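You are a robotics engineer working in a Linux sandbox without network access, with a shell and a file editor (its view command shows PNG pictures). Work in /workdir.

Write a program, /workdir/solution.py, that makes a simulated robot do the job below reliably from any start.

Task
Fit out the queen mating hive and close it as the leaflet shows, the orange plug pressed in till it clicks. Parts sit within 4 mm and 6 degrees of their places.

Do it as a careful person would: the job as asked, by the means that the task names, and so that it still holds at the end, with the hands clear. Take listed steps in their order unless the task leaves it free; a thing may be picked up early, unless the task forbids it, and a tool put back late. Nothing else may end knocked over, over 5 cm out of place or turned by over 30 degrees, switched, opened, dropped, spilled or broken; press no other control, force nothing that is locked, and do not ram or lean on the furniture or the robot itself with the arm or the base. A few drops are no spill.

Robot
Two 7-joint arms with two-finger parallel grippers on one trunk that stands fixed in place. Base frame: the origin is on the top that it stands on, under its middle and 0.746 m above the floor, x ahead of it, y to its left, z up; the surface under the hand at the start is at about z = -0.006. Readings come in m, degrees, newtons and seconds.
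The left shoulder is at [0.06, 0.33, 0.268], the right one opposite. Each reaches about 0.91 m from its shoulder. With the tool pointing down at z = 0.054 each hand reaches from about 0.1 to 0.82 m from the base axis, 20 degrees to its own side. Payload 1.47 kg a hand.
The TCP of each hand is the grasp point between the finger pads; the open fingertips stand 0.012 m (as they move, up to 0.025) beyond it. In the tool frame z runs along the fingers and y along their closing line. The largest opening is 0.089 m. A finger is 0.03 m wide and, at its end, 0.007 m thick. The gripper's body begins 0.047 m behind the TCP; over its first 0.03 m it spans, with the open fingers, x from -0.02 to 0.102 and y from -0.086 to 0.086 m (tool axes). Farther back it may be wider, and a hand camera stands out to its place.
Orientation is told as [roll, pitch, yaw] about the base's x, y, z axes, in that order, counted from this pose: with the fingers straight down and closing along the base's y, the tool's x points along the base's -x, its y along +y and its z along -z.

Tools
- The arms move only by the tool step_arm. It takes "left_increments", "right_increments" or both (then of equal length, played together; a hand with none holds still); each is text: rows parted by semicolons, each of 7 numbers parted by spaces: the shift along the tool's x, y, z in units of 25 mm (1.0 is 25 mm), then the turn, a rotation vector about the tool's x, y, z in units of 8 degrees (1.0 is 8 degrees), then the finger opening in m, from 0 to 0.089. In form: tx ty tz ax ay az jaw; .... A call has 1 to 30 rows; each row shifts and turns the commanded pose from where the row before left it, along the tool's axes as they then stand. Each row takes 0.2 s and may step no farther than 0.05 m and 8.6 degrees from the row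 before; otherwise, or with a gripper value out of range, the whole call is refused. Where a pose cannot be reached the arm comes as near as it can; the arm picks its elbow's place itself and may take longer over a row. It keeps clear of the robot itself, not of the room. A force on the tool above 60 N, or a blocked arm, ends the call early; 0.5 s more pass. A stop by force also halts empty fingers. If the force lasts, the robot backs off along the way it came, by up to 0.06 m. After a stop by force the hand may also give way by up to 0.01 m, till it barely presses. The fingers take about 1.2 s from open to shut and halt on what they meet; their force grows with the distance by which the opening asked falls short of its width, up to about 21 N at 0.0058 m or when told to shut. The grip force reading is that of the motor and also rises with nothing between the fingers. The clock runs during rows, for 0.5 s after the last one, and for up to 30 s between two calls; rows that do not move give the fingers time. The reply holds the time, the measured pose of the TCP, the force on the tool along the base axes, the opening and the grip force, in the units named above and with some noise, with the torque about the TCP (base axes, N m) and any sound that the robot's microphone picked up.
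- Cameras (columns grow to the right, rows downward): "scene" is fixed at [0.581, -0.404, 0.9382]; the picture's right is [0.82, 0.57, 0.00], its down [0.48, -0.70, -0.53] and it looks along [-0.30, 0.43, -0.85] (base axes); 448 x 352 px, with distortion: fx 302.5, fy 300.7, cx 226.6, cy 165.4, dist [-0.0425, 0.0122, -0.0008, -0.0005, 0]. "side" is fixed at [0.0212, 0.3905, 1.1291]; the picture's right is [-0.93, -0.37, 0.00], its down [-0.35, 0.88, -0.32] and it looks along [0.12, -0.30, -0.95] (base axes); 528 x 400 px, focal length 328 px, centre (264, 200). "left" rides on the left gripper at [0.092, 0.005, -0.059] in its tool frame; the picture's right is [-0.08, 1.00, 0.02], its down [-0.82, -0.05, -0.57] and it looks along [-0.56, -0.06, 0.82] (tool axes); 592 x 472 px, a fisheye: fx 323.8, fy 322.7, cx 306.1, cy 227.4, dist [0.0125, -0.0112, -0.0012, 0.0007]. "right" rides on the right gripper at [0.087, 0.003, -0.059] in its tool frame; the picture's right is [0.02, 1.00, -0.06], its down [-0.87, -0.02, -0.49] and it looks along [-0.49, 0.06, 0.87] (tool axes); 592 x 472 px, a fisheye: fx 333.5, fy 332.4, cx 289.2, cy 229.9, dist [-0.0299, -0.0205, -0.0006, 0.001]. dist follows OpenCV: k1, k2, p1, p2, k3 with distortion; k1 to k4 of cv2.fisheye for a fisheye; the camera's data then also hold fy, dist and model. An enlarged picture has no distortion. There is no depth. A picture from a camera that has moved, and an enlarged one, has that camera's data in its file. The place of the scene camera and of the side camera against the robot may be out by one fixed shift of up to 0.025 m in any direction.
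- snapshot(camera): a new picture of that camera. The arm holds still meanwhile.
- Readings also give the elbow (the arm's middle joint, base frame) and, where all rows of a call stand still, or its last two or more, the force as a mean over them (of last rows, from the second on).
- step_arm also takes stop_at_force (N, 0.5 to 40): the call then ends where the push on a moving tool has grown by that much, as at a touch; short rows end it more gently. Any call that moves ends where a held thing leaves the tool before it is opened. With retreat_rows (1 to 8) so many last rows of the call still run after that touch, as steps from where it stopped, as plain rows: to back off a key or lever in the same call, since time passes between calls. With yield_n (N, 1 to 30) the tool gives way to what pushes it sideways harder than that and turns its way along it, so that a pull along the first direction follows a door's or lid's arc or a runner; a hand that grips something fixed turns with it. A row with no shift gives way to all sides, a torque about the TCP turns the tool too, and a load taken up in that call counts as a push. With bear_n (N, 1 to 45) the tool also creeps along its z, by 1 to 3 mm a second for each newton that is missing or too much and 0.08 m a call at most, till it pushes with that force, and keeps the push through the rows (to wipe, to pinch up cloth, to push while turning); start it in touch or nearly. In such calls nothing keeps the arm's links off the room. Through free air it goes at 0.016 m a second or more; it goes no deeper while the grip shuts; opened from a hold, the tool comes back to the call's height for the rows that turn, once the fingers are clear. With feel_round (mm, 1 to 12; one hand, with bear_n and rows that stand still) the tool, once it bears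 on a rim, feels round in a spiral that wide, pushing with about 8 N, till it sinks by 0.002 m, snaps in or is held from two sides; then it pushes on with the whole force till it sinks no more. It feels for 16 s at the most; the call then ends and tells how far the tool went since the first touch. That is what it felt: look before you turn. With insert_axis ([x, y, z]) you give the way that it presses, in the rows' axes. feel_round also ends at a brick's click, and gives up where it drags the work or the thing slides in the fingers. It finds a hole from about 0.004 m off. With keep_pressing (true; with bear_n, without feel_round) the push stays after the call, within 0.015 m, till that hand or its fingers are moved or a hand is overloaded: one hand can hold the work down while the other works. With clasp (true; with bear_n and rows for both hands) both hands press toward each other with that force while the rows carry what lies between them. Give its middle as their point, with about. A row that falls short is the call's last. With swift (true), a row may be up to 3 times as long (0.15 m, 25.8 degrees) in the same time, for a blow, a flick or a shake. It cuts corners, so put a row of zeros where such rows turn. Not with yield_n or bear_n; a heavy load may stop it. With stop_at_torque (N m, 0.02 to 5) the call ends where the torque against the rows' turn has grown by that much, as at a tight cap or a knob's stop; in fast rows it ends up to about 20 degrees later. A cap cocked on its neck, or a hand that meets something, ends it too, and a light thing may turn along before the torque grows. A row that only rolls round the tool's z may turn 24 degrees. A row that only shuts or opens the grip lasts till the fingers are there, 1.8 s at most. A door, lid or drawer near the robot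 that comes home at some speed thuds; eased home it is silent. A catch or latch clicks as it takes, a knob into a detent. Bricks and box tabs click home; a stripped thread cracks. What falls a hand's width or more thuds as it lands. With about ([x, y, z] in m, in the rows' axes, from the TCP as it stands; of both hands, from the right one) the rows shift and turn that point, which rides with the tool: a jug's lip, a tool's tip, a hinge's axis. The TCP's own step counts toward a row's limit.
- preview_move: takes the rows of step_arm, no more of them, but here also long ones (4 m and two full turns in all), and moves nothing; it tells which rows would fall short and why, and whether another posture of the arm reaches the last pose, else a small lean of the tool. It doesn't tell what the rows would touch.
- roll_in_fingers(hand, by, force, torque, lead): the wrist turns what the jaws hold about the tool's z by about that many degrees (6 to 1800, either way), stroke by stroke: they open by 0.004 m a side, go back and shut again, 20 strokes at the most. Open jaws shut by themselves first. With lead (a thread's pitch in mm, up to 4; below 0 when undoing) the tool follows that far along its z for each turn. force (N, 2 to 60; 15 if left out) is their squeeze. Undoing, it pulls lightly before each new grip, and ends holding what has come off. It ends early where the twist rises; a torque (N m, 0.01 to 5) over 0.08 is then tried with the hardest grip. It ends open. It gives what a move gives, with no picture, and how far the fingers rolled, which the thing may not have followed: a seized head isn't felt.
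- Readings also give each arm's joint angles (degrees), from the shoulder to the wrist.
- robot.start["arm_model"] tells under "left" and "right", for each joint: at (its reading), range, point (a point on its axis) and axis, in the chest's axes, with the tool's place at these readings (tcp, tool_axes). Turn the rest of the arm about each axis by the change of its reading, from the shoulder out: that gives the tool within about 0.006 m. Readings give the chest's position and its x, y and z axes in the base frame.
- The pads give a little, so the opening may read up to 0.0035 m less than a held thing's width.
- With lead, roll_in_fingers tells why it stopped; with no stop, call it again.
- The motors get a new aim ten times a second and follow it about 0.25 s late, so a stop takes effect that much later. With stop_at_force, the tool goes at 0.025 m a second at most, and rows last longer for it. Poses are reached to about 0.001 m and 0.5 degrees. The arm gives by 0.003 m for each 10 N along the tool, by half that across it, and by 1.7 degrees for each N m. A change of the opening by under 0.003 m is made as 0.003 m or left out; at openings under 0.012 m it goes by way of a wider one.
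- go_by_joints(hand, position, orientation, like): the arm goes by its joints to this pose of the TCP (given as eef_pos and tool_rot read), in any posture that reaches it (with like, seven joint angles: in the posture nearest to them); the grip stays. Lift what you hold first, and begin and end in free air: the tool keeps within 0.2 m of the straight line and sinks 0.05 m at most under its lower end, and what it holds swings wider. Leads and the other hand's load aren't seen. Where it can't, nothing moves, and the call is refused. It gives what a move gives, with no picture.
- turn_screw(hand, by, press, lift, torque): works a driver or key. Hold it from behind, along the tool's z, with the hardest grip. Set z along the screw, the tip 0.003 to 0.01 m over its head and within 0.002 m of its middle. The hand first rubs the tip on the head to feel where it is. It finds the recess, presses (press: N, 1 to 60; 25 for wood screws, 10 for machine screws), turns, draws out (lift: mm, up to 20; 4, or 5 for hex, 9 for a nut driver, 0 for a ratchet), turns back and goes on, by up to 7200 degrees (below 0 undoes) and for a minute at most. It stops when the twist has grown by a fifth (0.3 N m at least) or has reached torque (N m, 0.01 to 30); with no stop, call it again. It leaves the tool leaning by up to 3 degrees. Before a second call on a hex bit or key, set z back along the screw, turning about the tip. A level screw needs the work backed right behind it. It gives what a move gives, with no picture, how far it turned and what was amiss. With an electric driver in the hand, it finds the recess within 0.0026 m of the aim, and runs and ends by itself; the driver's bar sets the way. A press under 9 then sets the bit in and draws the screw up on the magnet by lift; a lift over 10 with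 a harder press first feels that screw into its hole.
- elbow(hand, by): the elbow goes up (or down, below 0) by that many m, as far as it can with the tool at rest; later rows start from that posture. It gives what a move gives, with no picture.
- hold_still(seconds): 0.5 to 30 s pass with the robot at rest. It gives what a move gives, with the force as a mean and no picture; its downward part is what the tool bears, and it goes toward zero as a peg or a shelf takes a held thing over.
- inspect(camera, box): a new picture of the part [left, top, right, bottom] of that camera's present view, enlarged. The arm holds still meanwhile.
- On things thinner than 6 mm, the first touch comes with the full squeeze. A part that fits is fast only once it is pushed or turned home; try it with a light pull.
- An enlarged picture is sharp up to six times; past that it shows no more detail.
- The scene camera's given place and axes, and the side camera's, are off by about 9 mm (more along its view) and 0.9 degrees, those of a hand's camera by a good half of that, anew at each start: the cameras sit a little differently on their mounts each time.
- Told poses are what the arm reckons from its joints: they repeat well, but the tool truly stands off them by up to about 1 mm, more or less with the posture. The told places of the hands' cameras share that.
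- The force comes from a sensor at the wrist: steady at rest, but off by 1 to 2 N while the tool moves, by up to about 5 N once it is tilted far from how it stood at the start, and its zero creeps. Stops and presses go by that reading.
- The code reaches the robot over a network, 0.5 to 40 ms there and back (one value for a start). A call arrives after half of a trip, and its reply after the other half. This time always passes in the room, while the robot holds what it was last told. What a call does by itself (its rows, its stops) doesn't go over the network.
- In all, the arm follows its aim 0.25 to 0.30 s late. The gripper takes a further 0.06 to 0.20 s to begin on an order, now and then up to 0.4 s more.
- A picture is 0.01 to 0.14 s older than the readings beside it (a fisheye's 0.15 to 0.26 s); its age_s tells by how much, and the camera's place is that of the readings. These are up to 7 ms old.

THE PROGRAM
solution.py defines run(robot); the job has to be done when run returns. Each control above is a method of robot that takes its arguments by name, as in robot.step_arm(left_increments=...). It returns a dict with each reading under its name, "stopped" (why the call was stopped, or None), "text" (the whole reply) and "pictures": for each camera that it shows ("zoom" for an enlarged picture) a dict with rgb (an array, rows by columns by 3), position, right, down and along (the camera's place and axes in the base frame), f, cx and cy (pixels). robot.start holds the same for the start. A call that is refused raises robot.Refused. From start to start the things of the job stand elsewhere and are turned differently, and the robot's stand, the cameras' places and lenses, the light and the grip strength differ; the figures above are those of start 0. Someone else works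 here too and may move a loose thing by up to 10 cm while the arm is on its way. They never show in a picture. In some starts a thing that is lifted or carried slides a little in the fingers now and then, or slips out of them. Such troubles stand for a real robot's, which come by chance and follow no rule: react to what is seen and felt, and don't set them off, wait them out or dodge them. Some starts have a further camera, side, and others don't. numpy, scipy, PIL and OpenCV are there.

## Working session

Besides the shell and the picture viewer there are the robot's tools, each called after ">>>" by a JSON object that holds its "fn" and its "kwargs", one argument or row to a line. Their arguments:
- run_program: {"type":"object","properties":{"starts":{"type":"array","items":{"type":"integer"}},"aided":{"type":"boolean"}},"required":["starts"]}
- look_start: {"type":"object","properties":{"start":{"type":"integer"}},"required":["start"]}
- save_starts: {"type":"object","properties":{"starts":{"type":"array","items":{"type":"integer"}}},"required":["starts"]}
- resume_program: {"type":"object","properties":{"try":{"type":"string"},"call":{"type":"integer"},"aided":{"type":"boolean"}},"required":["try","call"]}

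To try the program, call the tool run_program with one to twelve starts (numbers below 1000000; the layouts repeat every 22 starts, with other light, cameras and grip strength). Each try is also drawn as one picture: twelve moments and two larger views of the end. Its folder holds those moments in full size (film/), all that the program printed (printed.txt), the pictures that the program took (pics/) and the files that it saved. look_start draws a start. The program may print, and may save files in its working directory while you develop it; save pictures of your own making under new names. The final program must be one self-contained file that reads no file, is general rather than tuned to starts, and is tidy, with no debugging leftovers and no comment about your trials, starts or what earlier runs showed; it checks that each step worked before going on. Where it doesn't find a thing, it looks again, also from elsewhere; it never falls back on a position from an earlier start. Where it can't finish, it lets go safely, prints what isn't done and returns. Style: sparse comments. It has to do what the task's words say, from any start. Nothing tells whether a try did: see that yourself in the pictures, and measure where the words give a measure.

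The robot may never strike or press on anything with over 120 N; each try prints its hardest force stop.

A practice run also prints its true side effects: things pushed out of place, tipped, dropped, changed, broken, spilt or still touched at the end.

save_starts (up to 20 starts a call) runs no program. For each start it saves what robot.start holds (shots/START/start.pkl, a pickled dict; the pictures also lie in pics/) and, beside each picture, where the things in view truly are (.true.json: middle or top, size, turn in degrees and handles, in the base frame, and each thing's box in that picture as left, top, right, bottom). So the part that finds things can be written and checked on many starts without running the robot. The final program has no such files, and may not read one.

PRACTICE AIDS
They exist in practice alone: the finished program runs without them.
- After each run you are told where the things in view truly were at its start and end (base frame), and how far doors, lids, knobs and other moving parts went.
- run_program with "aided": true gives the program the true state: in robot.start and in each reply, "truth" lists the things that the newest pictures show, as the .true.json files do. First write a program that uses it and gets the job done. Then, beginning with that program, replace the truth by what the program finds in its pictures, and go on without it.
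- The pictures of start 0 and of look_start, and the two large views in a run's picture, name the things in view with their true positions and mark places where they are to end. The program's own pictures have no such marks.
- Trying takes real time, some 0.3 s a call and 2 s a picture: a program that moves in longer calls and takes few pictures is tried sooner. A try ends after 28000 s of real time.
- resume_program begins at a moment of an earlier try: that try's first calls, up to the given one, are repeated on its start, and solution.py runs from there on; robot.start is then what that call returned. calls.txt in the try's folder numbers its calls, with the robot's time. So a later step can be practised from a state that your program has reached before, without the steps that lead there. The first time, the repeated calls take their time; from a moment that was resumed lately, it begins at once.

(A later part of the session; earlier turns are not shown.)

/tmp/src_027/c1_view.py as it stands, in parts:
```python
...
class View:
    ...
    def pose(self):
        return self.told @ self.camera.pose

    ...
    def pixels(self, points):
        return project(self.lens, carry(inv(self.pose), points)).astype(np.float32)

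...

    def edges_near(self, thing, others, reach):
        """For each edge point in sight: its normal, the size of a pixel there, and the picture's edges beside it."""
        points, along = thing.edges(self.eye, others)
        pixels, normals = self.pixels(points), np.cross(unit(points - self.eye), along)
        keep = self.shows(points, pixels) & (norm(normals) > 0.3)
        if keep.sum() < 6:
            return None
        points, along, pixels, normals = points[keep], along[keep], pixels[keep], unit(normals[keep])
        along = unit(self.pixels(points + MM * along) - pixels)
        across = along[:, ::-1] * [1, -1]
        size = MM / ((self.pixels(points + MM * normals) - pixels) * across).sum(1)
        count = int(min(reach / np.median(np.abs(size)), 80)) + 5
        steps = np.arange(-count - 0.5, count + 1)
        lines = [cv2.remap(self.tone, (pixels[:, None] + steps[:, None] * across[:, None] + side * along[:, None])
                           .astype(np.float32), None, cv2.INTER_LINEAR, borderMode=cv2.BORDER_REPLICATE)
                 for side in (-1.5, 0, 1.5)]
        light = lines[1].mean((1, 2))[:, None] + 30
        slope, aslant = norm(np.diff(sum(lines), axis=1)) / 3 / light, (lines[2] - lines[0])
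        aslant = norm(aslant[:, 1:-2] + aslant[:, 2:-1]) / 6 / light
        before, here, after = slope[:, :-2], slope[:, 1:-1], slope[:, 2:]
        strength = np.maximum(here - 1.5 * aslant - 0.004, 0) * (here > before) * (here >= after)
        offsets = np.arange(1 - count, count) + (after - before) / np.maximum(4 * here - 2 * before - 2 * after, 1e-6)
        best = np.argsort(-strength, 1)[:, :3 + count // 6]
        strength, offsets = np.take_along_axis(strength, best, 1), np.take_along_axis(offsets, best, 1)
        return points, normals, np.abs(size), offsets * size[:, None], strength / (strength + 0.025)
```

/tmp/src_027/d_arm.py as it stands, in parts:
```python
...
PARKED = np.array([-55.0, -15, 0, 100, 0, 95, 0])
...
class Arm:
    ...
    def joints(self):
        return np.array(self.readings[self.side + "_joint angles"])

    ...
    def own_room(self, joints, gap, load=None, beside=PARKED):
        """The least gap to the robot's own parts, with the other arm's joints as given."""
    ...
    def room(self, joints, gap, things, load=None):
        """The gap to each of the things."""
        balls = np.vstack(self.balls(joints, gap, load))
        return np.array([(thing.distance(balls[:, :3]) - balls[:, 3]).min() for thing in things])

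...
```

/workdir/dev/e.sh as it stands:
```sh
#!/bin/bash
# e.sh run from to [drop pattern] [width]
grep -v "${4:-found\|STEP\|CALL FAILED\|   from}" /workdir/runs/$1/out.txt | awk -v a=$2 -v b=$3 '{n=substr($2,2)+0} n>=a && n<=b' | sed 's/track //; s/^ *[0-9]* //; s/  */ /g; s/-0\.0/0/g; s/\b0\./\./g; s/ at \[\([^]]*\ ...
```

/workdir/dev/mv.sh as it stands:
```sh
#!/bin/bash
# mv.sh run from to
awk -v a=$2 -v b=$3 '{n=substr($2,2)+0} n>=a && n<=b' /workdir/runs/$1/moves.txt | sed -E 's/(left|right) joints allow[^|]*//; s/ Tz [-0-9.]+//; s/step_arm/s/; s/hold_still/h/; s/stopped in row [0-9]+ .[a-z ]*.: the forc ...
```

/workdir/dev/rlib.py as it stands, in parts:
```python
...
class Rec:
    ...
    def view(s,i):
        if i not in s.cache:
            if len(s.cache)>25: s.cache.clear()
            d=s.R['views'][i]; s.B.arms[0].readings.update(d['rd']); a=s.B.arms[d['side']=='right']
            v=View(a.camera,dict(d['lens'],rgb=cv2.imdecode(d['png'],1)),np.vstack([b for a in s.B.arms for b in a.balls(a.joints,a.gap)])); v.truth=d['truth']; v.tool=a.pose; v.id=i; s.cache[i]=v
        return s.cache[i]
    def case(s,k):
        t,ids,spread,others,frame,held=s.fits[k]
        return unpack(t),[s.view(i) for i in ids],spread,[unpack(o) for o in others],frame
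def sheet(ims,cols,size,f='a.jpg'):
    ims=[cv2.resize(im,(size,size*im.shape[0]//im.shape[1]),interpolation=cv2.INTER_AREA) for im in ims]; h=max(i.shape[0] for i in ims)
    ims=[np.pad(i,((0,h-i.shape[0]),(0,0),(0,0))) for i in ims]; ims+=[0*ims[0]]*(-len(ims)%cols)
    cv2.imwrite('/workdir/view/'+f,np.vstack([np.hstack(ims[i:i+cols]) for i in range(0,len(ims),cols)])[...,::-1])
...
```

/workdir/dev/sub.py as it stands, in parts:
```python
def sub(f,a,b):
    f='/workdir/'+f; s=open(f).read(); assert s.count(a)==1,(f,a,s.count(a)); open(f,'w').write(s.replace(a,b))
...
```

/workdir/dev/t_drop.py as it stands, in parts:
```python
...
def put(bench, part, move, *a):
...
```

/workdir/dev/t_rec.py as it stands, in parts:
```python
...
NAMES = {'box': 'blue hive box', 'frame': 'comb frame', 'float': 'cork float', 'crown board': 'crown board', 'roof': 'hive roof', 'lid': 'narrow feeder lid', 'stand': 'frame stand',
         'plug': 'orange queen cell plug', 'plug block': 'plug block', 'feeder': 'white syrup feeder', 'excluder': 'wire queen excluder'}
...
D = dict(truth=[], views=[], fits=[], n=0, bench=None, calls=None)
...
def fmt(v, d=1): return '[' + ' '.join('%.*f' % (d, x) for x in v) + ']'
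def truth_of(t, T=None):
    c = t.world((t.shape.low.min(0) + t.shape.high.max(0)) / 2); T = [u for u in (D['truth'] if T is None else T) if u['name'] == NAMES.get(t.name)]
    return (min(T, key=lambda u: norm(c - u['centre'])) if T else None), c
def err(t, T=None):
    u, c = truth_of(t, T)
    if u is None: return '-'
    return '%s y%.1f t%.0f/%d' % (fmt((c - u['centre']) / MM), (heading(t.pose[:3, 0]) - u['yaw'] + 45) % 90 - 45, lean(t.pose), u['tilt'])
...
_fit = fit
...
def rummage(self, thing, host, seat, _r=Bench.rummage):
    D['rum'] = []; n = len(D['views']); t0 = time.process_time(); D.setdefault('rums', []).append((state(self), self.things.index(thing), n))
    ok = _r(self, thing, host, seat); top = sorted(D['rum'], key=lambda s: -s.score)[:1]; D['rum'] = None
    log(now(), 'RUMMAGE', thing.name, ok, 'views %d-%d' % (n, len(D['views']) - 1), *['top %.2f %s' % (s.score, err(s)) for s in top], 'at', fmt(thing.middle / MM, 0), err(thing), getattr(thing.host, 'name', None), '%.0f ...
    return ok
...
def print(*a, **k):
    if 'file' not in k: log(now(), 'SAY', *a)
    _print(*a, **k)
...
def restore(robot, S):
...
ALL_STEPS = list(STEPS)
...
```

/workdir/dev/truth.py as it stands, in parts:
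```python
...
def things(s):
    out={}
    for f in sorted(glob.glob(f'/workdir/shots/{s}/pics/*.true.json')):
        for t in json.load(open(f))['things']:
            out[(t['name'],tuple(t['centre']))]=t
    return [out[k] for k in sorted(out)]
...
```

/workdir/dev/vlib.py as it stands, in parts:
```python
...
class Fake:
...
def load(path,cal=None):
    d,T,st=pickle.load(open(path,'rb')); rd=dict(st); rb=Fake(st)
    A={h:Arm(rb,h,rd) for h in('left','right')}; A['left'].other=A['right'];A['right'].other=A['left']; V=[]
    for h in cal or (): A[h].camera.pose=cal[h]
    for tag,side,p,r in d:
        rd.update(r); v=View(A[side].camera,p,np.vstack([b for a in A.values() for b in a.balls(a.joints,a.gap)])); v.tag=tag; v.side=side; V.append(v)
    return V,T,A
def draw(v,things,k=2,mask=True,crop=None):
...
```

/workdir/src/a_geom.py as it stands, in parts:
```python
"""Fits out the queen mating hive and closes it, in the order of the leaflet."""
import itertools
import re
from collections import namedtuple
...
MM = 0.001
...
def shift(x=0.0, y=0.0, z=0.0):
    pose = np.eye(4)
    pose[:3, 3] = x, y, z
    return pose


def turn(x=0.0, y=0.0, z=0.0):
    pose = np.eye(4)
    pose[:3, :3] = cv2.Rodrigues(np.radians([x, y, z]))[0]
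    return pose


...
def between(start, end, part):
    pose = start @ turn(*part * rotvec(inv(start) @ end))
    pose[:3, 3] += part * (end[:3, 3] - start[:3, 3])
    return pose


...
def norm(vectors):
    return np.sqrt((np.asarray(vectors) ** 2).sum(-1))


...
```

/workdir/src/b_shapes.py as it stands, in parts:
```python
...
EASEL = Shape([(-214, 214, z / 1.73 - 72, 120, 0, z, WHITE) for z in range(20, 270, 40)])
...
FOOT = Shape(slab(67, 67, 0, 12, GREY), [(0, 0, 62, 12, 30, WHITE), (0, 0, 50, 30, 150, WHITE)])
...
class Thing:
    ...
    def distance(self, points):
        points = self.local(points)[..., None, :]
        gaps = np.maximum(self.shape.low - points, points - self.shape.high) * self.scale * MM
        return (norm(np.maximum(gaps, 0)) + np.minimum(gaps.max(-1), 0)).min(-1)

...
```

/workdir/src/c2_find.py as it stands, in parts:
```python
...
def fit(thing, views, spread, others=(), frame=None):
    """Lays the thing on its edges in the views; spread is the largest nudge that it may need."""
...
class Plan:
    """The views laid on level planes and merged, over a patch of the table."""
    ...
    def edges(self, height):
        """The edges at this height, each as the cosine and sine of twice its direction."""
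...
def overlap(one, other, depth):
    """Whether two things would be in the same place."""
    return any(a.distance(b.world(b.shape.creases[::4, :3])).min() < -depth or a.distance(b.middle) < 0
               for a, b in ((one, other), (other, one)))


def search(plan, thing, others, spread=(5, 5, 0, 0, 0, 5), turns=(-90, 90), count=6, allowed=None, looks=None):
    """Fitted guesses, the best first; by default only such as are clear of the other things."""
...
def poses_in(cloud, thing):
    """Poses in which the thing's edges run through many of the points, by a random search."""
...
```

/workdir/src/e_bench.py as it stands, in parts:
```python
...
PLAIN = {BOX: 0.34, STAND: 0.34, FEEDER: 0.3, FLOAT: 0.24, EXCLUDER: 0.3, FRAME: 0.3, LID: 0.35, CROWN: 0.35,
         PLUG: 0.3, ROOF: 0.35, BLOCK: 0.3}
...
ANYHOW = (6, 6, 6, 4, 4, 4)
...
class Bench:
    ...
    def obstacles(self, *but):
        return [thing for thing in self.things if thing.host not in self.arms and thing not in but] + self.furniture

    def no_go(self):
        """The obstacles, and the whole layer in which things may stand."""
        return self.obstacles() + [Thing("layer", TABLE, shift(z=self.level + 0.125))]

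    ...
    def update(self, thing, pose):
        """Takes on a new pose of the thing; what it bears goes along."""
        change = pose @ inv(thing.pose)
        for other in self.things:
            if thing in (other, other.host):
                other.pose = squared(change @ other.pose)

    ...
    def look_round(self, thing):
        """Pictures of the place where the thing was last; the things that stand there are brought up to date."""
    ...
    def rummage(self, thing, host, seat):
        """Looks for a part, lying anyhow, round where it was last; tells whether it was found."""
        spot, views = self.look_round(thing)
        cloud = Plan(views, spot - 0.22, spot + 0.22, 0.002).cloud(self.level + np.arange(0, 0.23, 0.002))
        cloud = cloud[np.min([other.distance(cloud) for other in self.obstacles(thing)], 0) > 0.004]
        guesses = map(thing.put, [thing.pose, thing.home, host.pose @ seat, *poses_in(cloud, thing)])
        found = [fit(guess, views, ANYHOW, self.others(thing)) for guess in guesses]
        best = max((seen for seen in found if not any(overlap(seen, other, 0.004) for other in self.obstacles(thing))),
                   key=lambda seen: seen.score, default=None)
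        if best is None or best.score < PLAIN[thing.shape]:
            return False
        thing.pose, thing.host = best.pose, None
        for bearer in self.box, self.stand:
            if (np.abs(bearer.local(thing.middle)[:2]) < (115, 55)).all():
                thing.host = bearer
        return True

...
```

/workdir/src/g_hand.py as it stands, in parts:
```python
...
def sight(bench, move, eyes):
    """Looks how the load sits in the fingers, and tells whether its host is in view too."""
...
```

```bash
cd /workdir && cat > dev/tm.py <<'E'
import pickle,sys,numpy as np
# tm.py run name...: when things truly moved
R=pickle.load(open(f'/workdir/runs/{sys.argv[1]}/rec.pkl','rb'))
for name in sys.argv[2:]:
    last=None; out=[]
    for i,v in enumerate(R['views']):
        for u in v['truth']:
            if name in u['name']:
                c=np.array(u['centre'])*1000
                if last is None or np.abs(c-last).max()>2: out.append('v%d-%d #%d %s y%d'%(li if last is not None else 0,i,v['n'],np.rint(c).astype(int),u['yaw'])); last=c
                li=i
    print(name,*out[:14],sep=' | ')
E
python3 dev/tm.py 028_start117 "blue hive" "orange"; python3 dev/tm.py 028_start114 "blue hive" block stand; python3 dev/tm.py 028_start125 "blue hive" excl; dev/mv.sh 028_start117 1510 1530; dev/e.sh 028_start117 192 310 "" 120 | head -30
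```

```text
blue hive | v0-0 #7 [369 -37  49] y-97 | v60-61 #391 [370 -41  49] y-97 | v64-65 #444 [372 -47  49] y-97 | v68-69 #502 [374 -51  49] y-97 | v72-73 #553 [376 -55  49] y-97 | v74-75 #581 [377 -58  49] y-96 | v76-77 #606 [378 -61  49] y-96 | v78-79 #634 [380 -64  49] y-96 | v80-81 #663 [381 -68  49] y-96 | v84-85 #718 [383 -71  49] y-97 | v88-89 #772 [385 -75  49] y-97 | v94-95 #853 [387 -80  49] y-97 | v209-210 #1524 [ 394 -104   49] y-97
orange | v0-0 #7 [538  60   1] y108 | v180-181 #1413 [377  50   1] y-116 | v211-212 #1537 [279 331 189] y8 | v212-213 #1541 [278 330  10] y7 | v215-216 #1565 [280 329 187] y6 | v216-217 #1569 [281 328   6] y6 | v217-218 #1582 [284 330  -1] y-12 | v219-220 #1597 [407 -51 202] y-151 | v222-223 #1608 [ 282 -644  392] y133 | v228-229 #1629 [413 -73 202] y-150 | v229-230 #1633 [412 -74 133] y-150 | v230-231 #1642 [412 -74 105] y-150
blue hive | v0-0 #7 [312  45  55] y-93 | v323-324 #1539 [312  38  55] y-93
block | v0-8 #34 [261 232  12] y-121 | v298-299 #1422 [270 186  12] y-111
stand | v0-6 #27 [ 389 -254   44] y-95
blue hive | v0-0 #7 [398 -65  56] y-98
excl | v0-0 #7 [ 420 -325   53] y-98 | v91-92 #441 [ 422 -327  114] y-98 | v180-181 #793 [ 418 -267   99] y28 | v181-182 #825 [ 415 -231   15] y82
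2170 #1510 r h [177.3 -177.7 222.6] [-1.6 0.2 -1.1] gap 60.4 
2170 #1511 r inspect [177.3 -177.7 222.6] [-1.6 0.2 -1.1] gap 60.4 4.82 times; it has an f, cx and cy of its own
2173 #1512 r go_by_joints [339.8 -341.4 345.7] [-1.6 0.3 -0.9] gap 60.4 
2175 #1513 r go_by_joints [282.0 -645.1 424.4] [-1.5 0.3 -1.0] gap 60.4 
2178 #1514 l go_by_joints [484.2 360.4 312.3] [0.4 -0.3 0.6] gap 60.4 
2180 #1515 l go_by_joints [358.7 67.7 212.3] [1.0 -0.6 0.7] gap 60.4 
2180 #1516 l h [359.2 67.8 212.7] [0.9 -0.6 0.9] gap 60.4 
2180 #1517 l inspect [359.2 67.8 212.7] [0.9 -0.6 0.9] gap 60.4 5.64 times; it has an f, cx and cy of its own
2183 #1518 l s [366.4 73.7 96.1] [0.5 0.0 0.9] gap 61.9 miss [8.8 -7.5 39.0]5.1 stops so far: 1, the hardest at 82 N | s
2188 #1519 l s [367.8 72.1 196.7] [1.0 -0.8 0.9] gap 60.0 miss [1.4 -1.6 0.8]0.4 stops so far: 1, the hardest at 82 N
2189 #1520 l s [367.8 72.2 196.7] [1.1 -0.9 0.9] gap 60.0 miss [0.0 0.1 0.0]0.0 stops so far: 1, the hardest at 82 N
2190 #1521 r s [280.6 -646.1 424.6] [-1.5 0.4 -1.2] gap 60.4 miss [-0.9 -0.7 0.0]0.0 stops so far: 1, the hardest at 82 
2192 #1522 l go_by_joints [362.0 65.9 212.8] [0.9 -0.8 0.9] gap 60.0 stops so far: 1, the hardest at 82 N
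2193 #1523 l h [362.0 66.1 212.6] [0.9 -0.8 0.9] gap 60.0 stops so far: 1, the hardest at 82 N
2193 #1524 l inspect [362.0 66.1 212.6] [0.9 -0.8 0.9] gap 60.0 5.65 times; it has an f, cx and cy of its own
2196 #1525 l s [357.0 81.6 56.9] [0.9 -0.9 0.8] gap 60.0 miss [-0.5 0.2 -0.2]0.1 stops so far: 1, the hardest at 82 N
2197 #1526 l h [357.0 81.5 57.1] [1.0 -0.9 0.8] gap 60.0 stops so far: 1, the hardest at 82 N
2197 #1527 l inspect [357.0 81.5 57.1] [1.0 -0.9 0.8] gap 60.0 3.14 times; it has an f, cx and cy of its own
2198 #1528 l s [357.9 82.3 57.2] [0.9 -0.8 0.9] gap 29.3 miss [-0.1 0.1 0.1]0.3 stops so far: 1, the hardest at 82 N
2201 #1529 l s [361.2 68.1 24.5] [0.5 -0.7 1.8] gap 29.3 miss [-0.1 1.0 1.7]0.3 stops so far: 1, the hardest at 82 N | T
2202 #1530 l h [361.2 68.1 24.5] [0.9 -0.8 1.8] gap 29.3 stops so far: 1, the hardest at 82 N
#192 16 stand .65 d [-.1 .3 .0] [.0 0 0] err [.5 -.9 -1.3] y-.2 t0/0 
#192 17 frame .48 d [.2 -.4 0] [.0 0 .1] err [0 -.6 .4] y-.3 t0/0 
#192 18 frame .42 d [.0 -.3 0] [.0 .0 .1] err [.0 -1.6 .7] y-.3 t0/0 
#192 19 frame .42 d [-.1 -.5 0] [0 .0 .1] err [0 -1.3 .2] y0.2 t0/0 
#192 RUMMAGE float True views 40-44 top .46 [.5 -1.3 -1.2] y1.2 t99/99 at 376 -485 2 None 14s
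#192 PLAN 3 float HANDOVER w11 s49 left to box slant 84/15 drop 0 cost 5.4 
#195 20 float .25 d [-.5 .1 .0] [.0 0 -.1] err [0 -1.2 -1.2] y1.2 t99/99 
#198 21 float .35 d [.9 1.1 .0] [0 0 .2] err [.9 -.1 -1.2] y1.3 t99/99 
#210 22 float held .51 d [1.0 -1.1 .7] [.7 -.2 -.4] err [.2 .2 -.9] y0.5 t34/34 
#213 23 float held .35 d [-.4 -.3 -.1] [-.5 -.2 -.3] err [-.2 0 -1.0] y0.1 t35/34 
#230 24 box .53 d [-.2 -.3 .0] [.0 0 0] err [-.3 .1 -1.2] y-.4 t0/0 
#230 25 float held .21 d [-4.2 .0 -1.5] [.0 4.1 -.3] err [-.7 -.1 -2.2] y0 t4/6 NOT SEEN
#234 26 box .52 d [-.1 .2 .0] [.0 0 0] err [-.5 .4 -1.2] y-.5 t0/0 
#234 27 float held .22 d [-4.1 -.2 -1.0] [-.1 4.2 -.3] err [-1.0 -.3 -1.9] y0.2 t4/7 NOT SEEN
#260 28 box .53 d [0 0 .0] [.0 0 0] err [-.5 .3 -1.2] y-.5 t0/0 
#260 29 float held .22 d [-7.0 -.1 .1] [-.2 8.2 -.5] err [-1.3 .0 -.7] y0.3 t8/11 NOT SEEN
#285 30 box .53 d [.1 -.1 .0] [.0 0 .0] err [-.4 .3 -1.2] y-.4 t0/0 
#285 31 float held .20 d [-9.4 -.3 .9] [-.5 10.9 -1.4] err [-1.3 .6 -.8] y-.9 t11/15 NOT SEEN
#306 SAY float: the float does not go in
#308 PLAN 4 float left to box slant 15/15 drop 0 cost .3 
```

```bash
cd /workdir/dev && cat r2.py; cat > r20.py <<'E'
from rlib import *
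# r20.py run size fit ids...: refit and draw
r=Rec(sys.argv[1]); ims=[]
for k in map(int,sys.argv[3:]):
    t,V,spread,others,frame=r.case(k); f=solution._fit(t,V,spread,others,frame); print(k,t.name,[v.id for v in V],'%.2f'%f.score,err(f,V[0].truth))
    ims+=[draw(v,[f],3,False,f) for v in V]
sheet(ims,min(4,len(ims)),int(sys.argv[2]))
E
python3 r20.py 028_start117 330 25 29 23
```

```text
from rlib import *
# r2.py run size ids: crops, raw and overlaid
r=Rec(sys.argv[1]); A=[];B=[]
for k in sys.argv[3:]:
    c=r.case(int(k)); f=fit(*c); v=c[1][0]; z=max(2,int(260/np.ptp(v.pixels(f.outline()),axis=0).max()))
    A.append(draw(v,[],z,mask=False,crop=f)); B.append(draw(v,[f],z,crop=f)); print(k,'%.2f'%f.score,end='; ')
sheet(A+B,len(A),int(sys.argv[2]))
25 float [49] 0.21 [-0.7 -0.1 -2.1] y0.2 t4/6
29 float [51, 52] 0.25 [-0.3 -0.1 -0.4] y0.1 t9/11
23 float [48] 0.36 [-0.2 -0.1 -0.9] y0.0 t35/34
```

View /workdir/view/a.jpg

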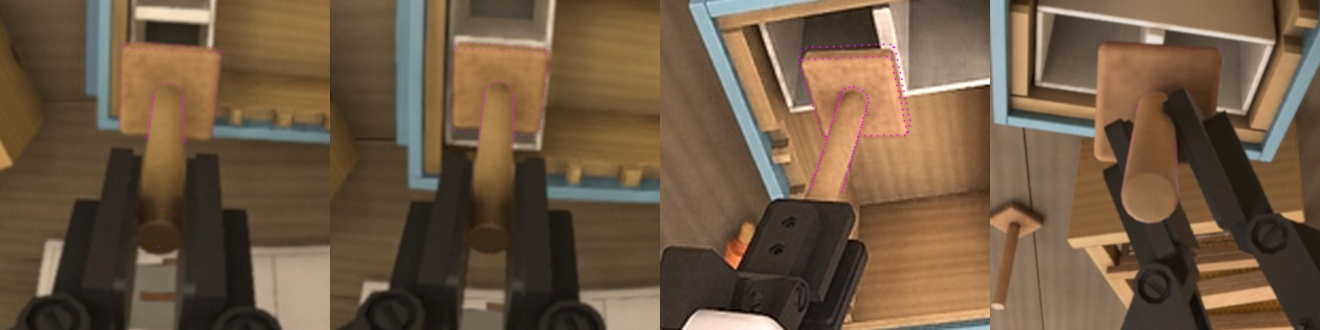

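```bash
cd /workdir/dev && cat > r21.py <<'E'
from rlib import *
for run,side in (('028_start120',0),('028_start114',1)):
    r=Rec(run); B=r.B; B.arms[0].readings.update(r.R['views'][-1]['rd']); a=B.arms[side]; things=B.no_go(); print(fmt(a.joints,0),fmt(a.other.joints,0),fmt(a.pose[:3,3],2))
    goal=np.append(PARKED[:6], np.clip(a.joints[6], -150, 150))
    cl=lambda j: np.append(a.room(j,a.gap,things),a.own_room(j,a.gap,None,a.other.joints)+.015)
    need=np.minimum(np.minimum(cl(a.joints),cl(goal))-.003,.025); N=[t.name for t in things]+['own']
    for d in ((0,0),(1,0),(0,1),(1,1)):
        route=[a.joints,*map(a.drawn_in,itertools.compress((a.joints,goal),d)),goal]
        print(d,[(N[C.min(0).argmin()],round(C.min(),3),int(C.min(1).argmin())) for p,q in zip(route,route[1:]) for C in [np.array([cl(j)-need for j in np.linspace(p,q,21)])]])
E
python3 r21.py; cd ..; dev/mv.sh 028_start114 1676 1686 150; grep -c "go_by_joints FAILED" runs/028*/moves.txt; grep -h "go_by_joints FAILED" runs/028*/moves.txt | cut -d' ' -f4- | sed 's/.*refused//' | cut -c1-150 | sort | uniq -c | sort -rn | head -5
```

```text
[107 -54 4 155 1 84 -28] [-53 -15 -1 100 -0 95 106] [-0.01 0.14 0.24]
(0, 0) [('own', np.float64(-0.012), 1)]
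(1, 0) [('own', np.float64(-0.059), 20), ('own', np.float64(-0.059), 0)]
(0, 1) [('own', np.float64(-0.011), 1), ("arm's foot", np.float64(0.031), 0)]
(1, 1) [('own', np.float64(-0.059), 20), ('own', np.float64(-0.059), 0), ("arm's foot", np.float64(0.031), 0)]
[63 40 5 84 5 14 -137] [-54 -15 -1 100 -0 95 83] [0.36 0.39 0.19]
(0, 0) [('leaflet', np.float64(-0.026), 7)]
(1, 0) [('own', np.float64(-0.001), 4), ("arm's foot", np.float64(0.028), 0)]
(0, 1) [('leaflet', np.float64(-0.013), 7), ("arm's foot", np.float64(0.028), 0)]
(1, 1) [('own', np.float64(-0.001), 4), ("arm's foot", np.float64(0.028), 0), ("arm's foot", np.float64(0.028), 0)]
2933 #1676 l inspect [315.3 438.1 654.7] [-1.7 -2.4 2.5] gap 59.6 1.12 times; it has an f, cx and cy of its own
2938 #1677 l go_by_joints [280.4 645.3 424.4] [-1.7 -2.6 2.8] gap 59.6 
2940 #1678 r go_by_joints [259.6 -612.7 430.9] [-0.3 -0.1 -0.4] gap 59.6 
2942 #1679 r go_by_joints [663.3 -249.0 339.1] [-0.2 -0.3 -0.3] gap 59.6 
2945 #1680 r go_by_joints [356.6 388.0 194.5] [-0.2 0.3 -0.6] gap 59.6 
2946 #1681 r h [356.6 388.1 194.6] [-0.2 0.2 -0.3] gap 59.6 
2946 #1682 r inspect [356.6 388.1 194.6] [-0.2 0.2 -0.3] gap 59.6 1.27 times; it has an f, cx and cy of its own
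2947 #1683 l s [281.1 645.7 424.7] [-1.6 -2.4 2.9] gap 59.6 miss [0.0 0.0 0.0]0.0 
2949 #1684 r s [355.4 389.0 205.5] [0.0 0.2 -0.5] gap 59.6 miss [-1.2 0.9 -0.2]0.0 
2950 #1685 r s [355.4 388.9 205.4] [0.0 0.2 -0.6] gap 59.6 miss [0.0 -0.1 -0.1]0.0 
2951 #1686 l s [281.0 645.7 424.7] [-1.7 -2.3 2.9] gap 59.6 miss [0.0 0.0 0.0]0.0 
runs/028_start112/moves.txt:0
runs/028_start114/moves.txt:5
runs/028_start117/moves.txt:0
runs/028_start119/moves.txt:4
runs/028_start120/moves.txt:0
runs/028_start125/moves.txt:8
     16 : it found no way there; nothing moved
      1 go_by_joints FAILED the roof slipped out of the fingers
```

```bash
cd /workdir/dev && cat > r22.py <<'E'
from rlib import *
import re
def cases(pat):
  for f in sorted(glob.glob(f'/workdir/runs/{pat}/rec.pkl')):
    name=f.split('/')[-2]; r=Rec(name); L=[l for l in open(r.path+'/out.txt') if 'RUMMAGE' in l]
    for k,((S,idx,n),l) in enumerate(zip(r.R['rums'] or [],L)):
        a,b=map(int,re.search(r'views (\d+)-(\d+)',l).groups())
        if b-a>4: continue
        yield r,name,k,S,idx,range(a,b+1)
def setup(r,S,idx,ids):
    B=restore(Fake(dict(r.R['views'][0]['rd'])),S); V=[r.view(i) for i in ids]; part=B.things[idx]
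    if 'homes' in S: part.home=S['homes'][idx]
    T={(u['name'],*np.round(u['centre'],2)):u for v in V for u in v.truth if u['name']==NAMES.get(part.name)}.values()
    T=[u for u in T if all(norm(o.middle-u['centre'])>.012 for o in B.others(part) if o.shape is part.shape)]
    B.close_ups=lambda *a: V
    st=[s for s in ALL_STEPS if s.name==part.name][0]; host=[t for t in B.things if t.name==st.host][0]
    return B,V,part,T,host,shift(*np.multiply(st.place,host.scale[0]*MM))
if __name__=='__main__':
  solution.log=lambda *a:None
  for r,name,k,S,idx,ids in cases(sys.argv[1]):
    if len(sys.argv)>2 and str(k) not in sys.argv[2:]: continue
    B,V,part,T,host,seat=setup(r,S,idx,ids); D['bench']=B; t0=time.process_time(); far=T and norm((part.middle-T[0]['centre'])[:2])
    ok=B.rummage(part,host,seat); good=bool(T) and norm(part.middle-truth_of(part,T)[0]['centre'])<.006
    print(name[4:],k,part.name,'OK' if ok and good else 'WRONG' if ok else 'miss','far %.2f'%far if T else 'unseen',T and T[0]['tilt'],D.get('note',''),'%.0fs'%(time.process_time()-t0),flush=True)
E
cat > r23.py <<'E'
from r22 import *
# r23.py size run:k:view ...
ims=[]
for a in sys.argv[2:]:
    run,kk,vv=a.split(':')
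    for r,name,k,S,idx,ids in cases('0*_start'+run):
        if k==int(kk):
            B,V,part,T,host,seat=setup(r,S,idx,ids); c=part.put(shift(*T[0]['centre'])@shift(z=-.05)); c.scale=c.scale*1.2
            ims+=[draw(V[int(i)],[],3,False,c) for i in vv]
sheet(ims,4,int(sys.argv[1]))
E
python3 r23.py 340 114:6:03 125:8:03 125:14:03 119:2:03
```

```text
(no output)
```

View /workdir/view/a.jpg

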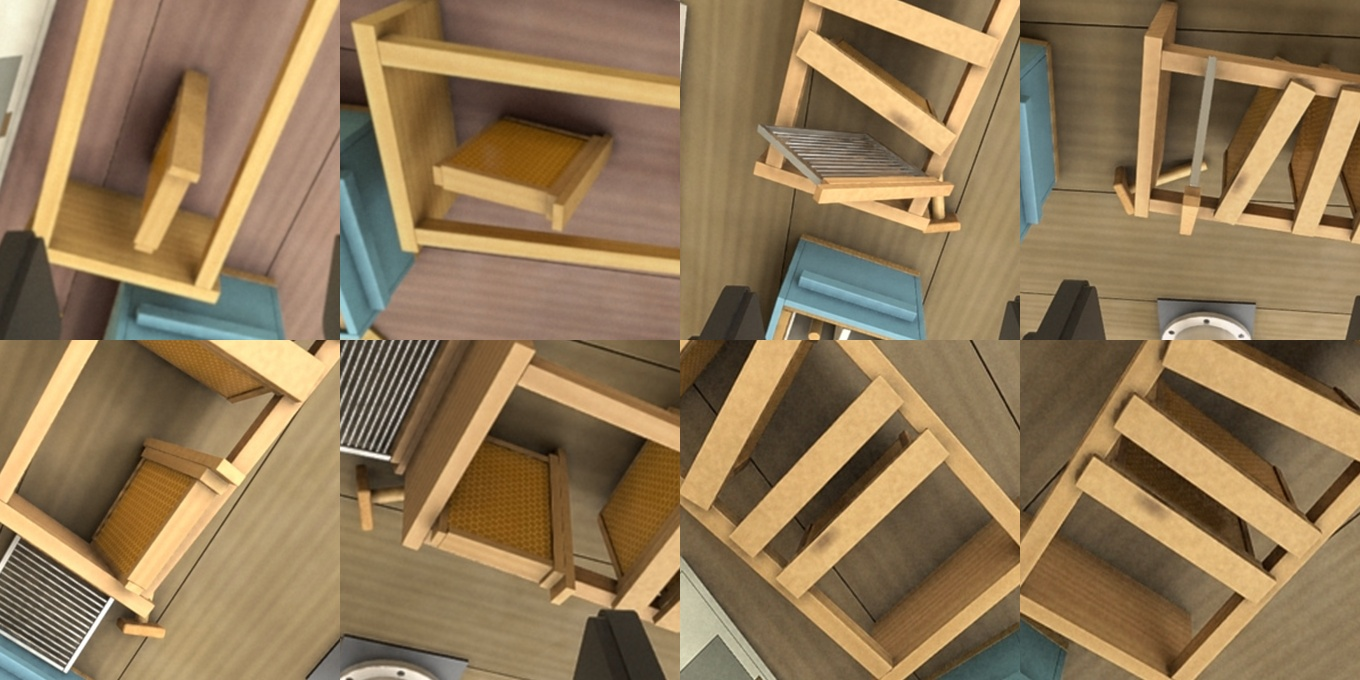

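```bash
cd /workdir/dev && cat > r24.py <<'E'
from r22 import *
import matplotlib; matplotlib.use('Agg'); import matplotlib.pyplot as plt
A=sys.argv[1:]; fig,ax=plt.subplots(2,len(A),figsize=(3.4*len(A),6.2),squeeze=False)
for j,a in enumerate(A):
    run,kk=a.split(':')
    for r,name,k,S,idx,ids in cases('0*_start'+run):
        if k==int(kk):
            B,V,part,T,host,seat=setup(r,S,idx,ids); D['bench']=B; solution.log=lambda *a:None; spot,V=B.look_round(part); t0=time.process_time()
            cloud = Plan(V, spot - 0.22, spot + 0.22, 0.002).cloud(B.level + np.arange(0, 0.23, 0.002)); n=len(cloud)
            cloud = cloud[np.min([other.distance(cloud) for other in B.obstacles(part)], 0) > 0.004]; c=np.array(T[0]['centre']); near=norm(cloud-c)<part.radius
            print(a,n,len(cloud),near.sum(),time.process_time()-t0); q=(cloud-c)/MM
            ax[0,j].scatter(q[:,0],q[:,1],1,q[:,2],cmap='jet'); ax[0,j].axis('equal'); q=q[near]@(turn(z=40)@turn(x=60))[:3,:3]; ax[1,j].scatter(q[:,0],q[:,1],2,q[:,2],cmap='jet'); ax[1,j].axis('equal')
plt.tight_layout(); plt.savefig('/workdir/view/a.jpg',dpi=95)
E
python3 r24.py 114:6 125:8 125:14 119:2
```

```text
Traceback (most recent call last):
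  File "/workdir/dev/r24.py", line 2, in <module>
    import matplotlib; matplotlib.use('Agg'); import matplotlib.pyplot as plt
    ^^^^^^^^^^^^^^^^^
ModuleNotFoundError: No module named 'matplotlib'
```

View /workdir/view/a.jpg

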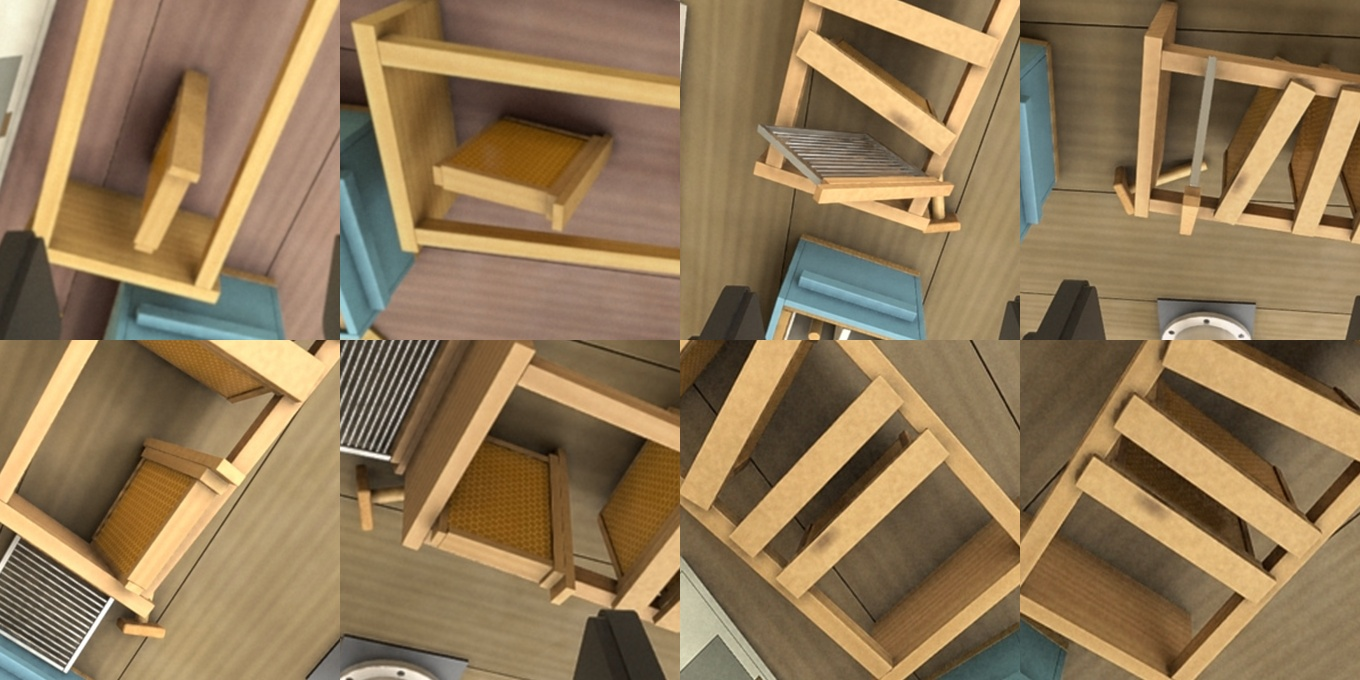

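```bash
cd /workdir/dev && cat > r24.py <<'E'
from r22 import *
ims=[]
for j,a in enumerate(sys.argv[1:]):
    run,kk=a.split(':')
    for r,name,k,S,idx,ids in cases('0*_start'+run):
        if k==int(kk):
            B,V,part,T,host,seat=setup(r,S,idx,ids); D['bench']=B; solution.log=lambda *a:None; spot,V=B.look_round(part); t0=time.process_time()
            cloud = Plan(V, spot - 0.22, spot + 0.22, 0.002).cloud(B.level + np.arange(0, 0.23, 0.002)); n=len(cloud)
            cloud = cloud[np.min([other.distance(cloud) for other in B.obstacles(part)], 0) > 0.004]; c=np.array(T[0]['centre']); near=norm(cloud-c)<part.radius
            print(a,n,len(cloud),near.sum(),time.process_time()-t0); v=V[0]; im=cv2.resize(v.lens['rgb'],None,fx=2,fy=2)
            for q in v.pixels(cloud): cv2.circle(im,(int(q[0]*2),int(q[1]*2)),2,(0,0,255),-1)
            ims.append(im)
sheet(ims,2,600)
E
python3 r24.py 114:6 125:8 125:14 119:2
```

```text
114:6 6279 2959 548 5.700008779999999
125:8 7599 2831 292 5.460008978
125:14 9641 5235 471 5.700105390999999
119:2 6336 2453 278 5.608157996999999
```

View /workdir/view/a.jpg

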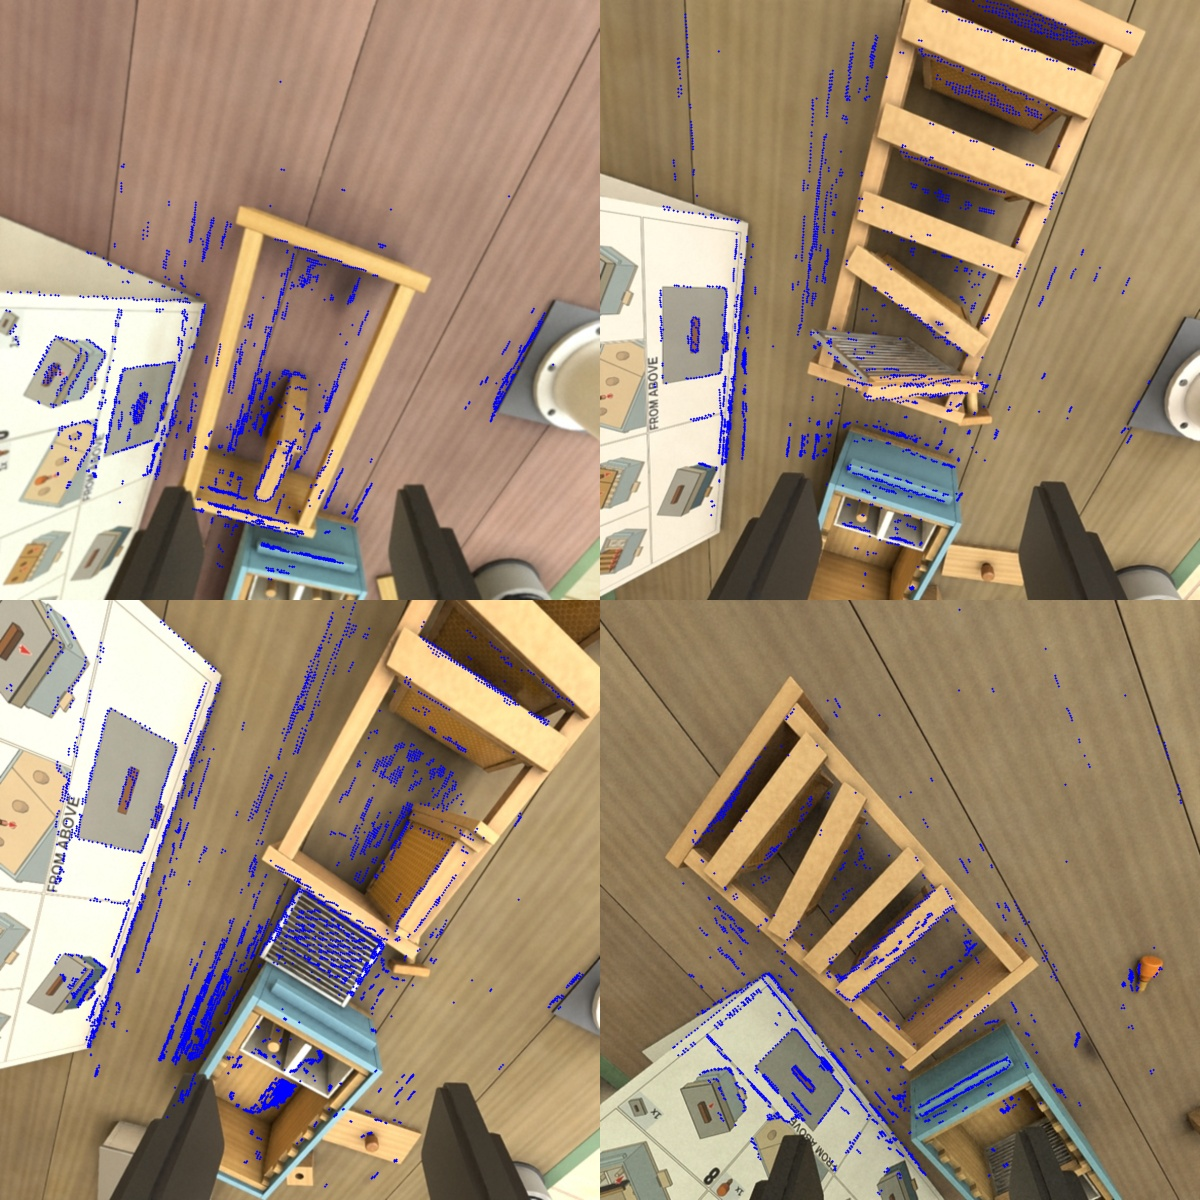

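```bash
cd /workdir && python3 - <<'E'
import sys; sys.path.insert(0,'dev')
from sub import *
sub('src/c1_view.py','''    def edges_near(self''','''    def without(self, things):
        """The view with the edges of these things left out."""
        view = copy.copy(self)
        view.sight = self.sight.copy()
        for thing in things:
            for pixel in self.pixels(thing.edges(self.eye, things)[0]):
                cv2.circle(view.sight, np.rint(pixel).astype(int).tolist(), 3, 0, -1)
        return view

    def edges_near(self''')
sub('src/a_geom.py','import itertools\n','import copy\nimport itertools\n')
between('src/e_bench.py','''        spot, views = self.look_round(thing)
''','''        if best is None or best.score < PLAIN[thing''','''        spot, views = self.look_round(thing)
        others = self.obstacles(thing)
        plan = Plan([view.without(self.others(thing)) for view in views], spot - 0.24, spot + 0.24, 0.002)
        cloud = plan.cloud(self.level + np.arange(0, 0.23, 0.002))
        for other in others:
            cloud = cloud[other.distance(cloud) > (0.028 if other.shape in (EASEL, FOOT) else 0.003)]
        found = list(map(thing.put, [thing.pose, thing.home, host.pose @ seat, *poses_in(cloud, thing)]))
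        for kept in (12, 6, 6):
            found = [fit(guess, views, ANYHOW, self.others(thing)) for guess in found]
            found = sorted((seen for seen in found if not any(overlap(seen, other, 0.006) for other in others)),
                           key=lambda seen: -seen.score)[:kept]
        best = next(iter(found), None)
''')
E
./build.sh t_common t_rec; cd dev; sed -i 's/^            cloud = Plan(V, spot.*/            cloud = Plan([v.without(B.others(part)) for v in V], spot - 0.22, spot + 0.22, 0.002).cloud(B.level + np.arange(0, 0.23, 0.002)); n=len(cloud)/; s/np.min(\[other.distance(cloud) for/np.min([other.distance(cloud)-.025*(other.shape in (EASEL,FOOT)) for/; s/sheet(ims,2,600)/sheet(ims,2,500)/' r24.py; sed -i 's/agreement > 0.2) \&/agreement > 0.12) \&/' ../src/c2_find.py; cd ..; ./build.sh t_common t_rec; cd dev; python3 r24.py 114:6 125:8 125:14 119:2
```

```text
114:6 9559 4168 680 6.010468501
125:8 8634 3726 198 5.943375244
125:14 10155 5195 437 6.039694462
119:2 7660 3273 253 6.116502011999998
```

View /workdir/view/a.jpg

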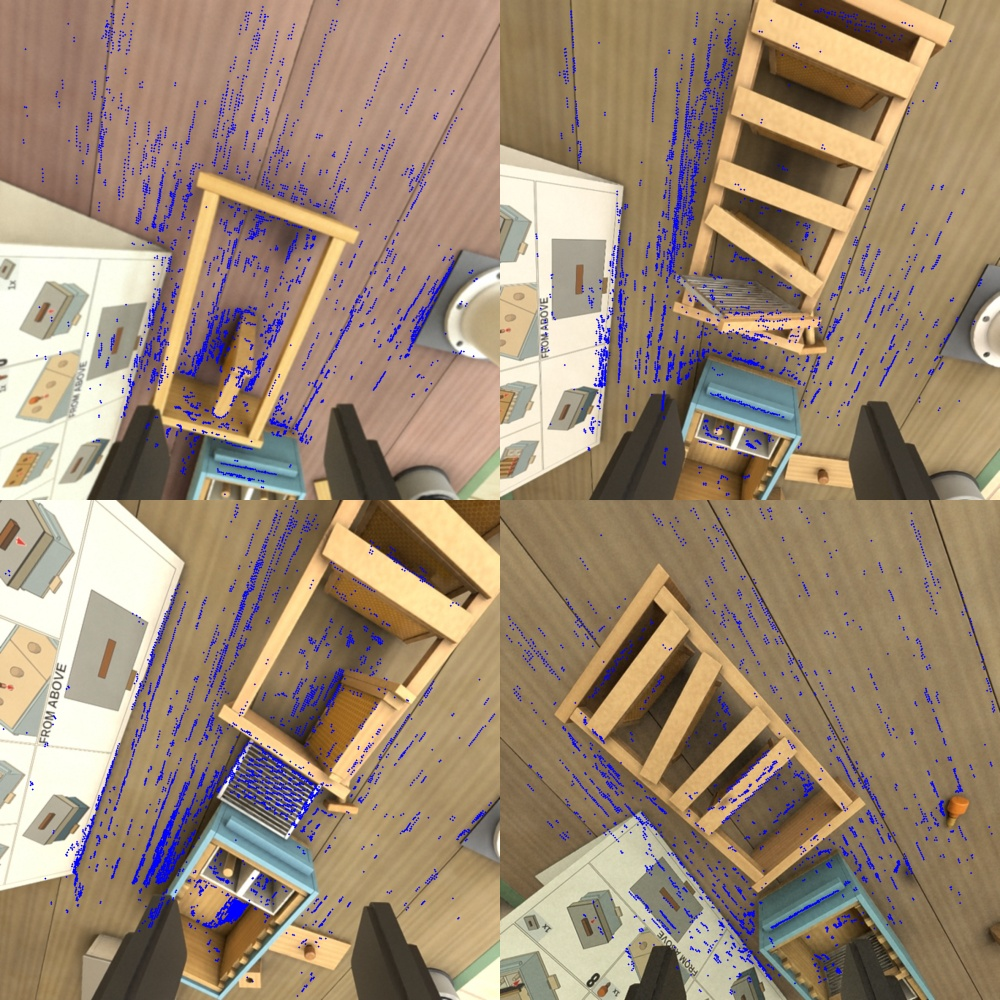

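```bash
cd /workdir && grep -n "agreement >" src/c2_find.py && grep -n "def without" -A9 src/c1_view.py
```

```text
117:        ridges = (agreement > 0.12) & (agreement > 0.93 * ndimage.maximum_filter(agreement, (9, 3, 3)))
61:    def without(self, things):
62-        """The view with the edges of these things left out."""
63-        view = copy.copy(self)
64-        view.sight = self.sight.copy()
65-        for thing in things:
66-            for pixel in self.pixels(thing.edges(self.eye, things)[0]):
67-                cv2.circle(view.sight, np.rint(pixel).astype(int).tolist(), 3, 0, -1)
68-        return view
69-
70-    def edges_near(self, thing, others, reach):
```

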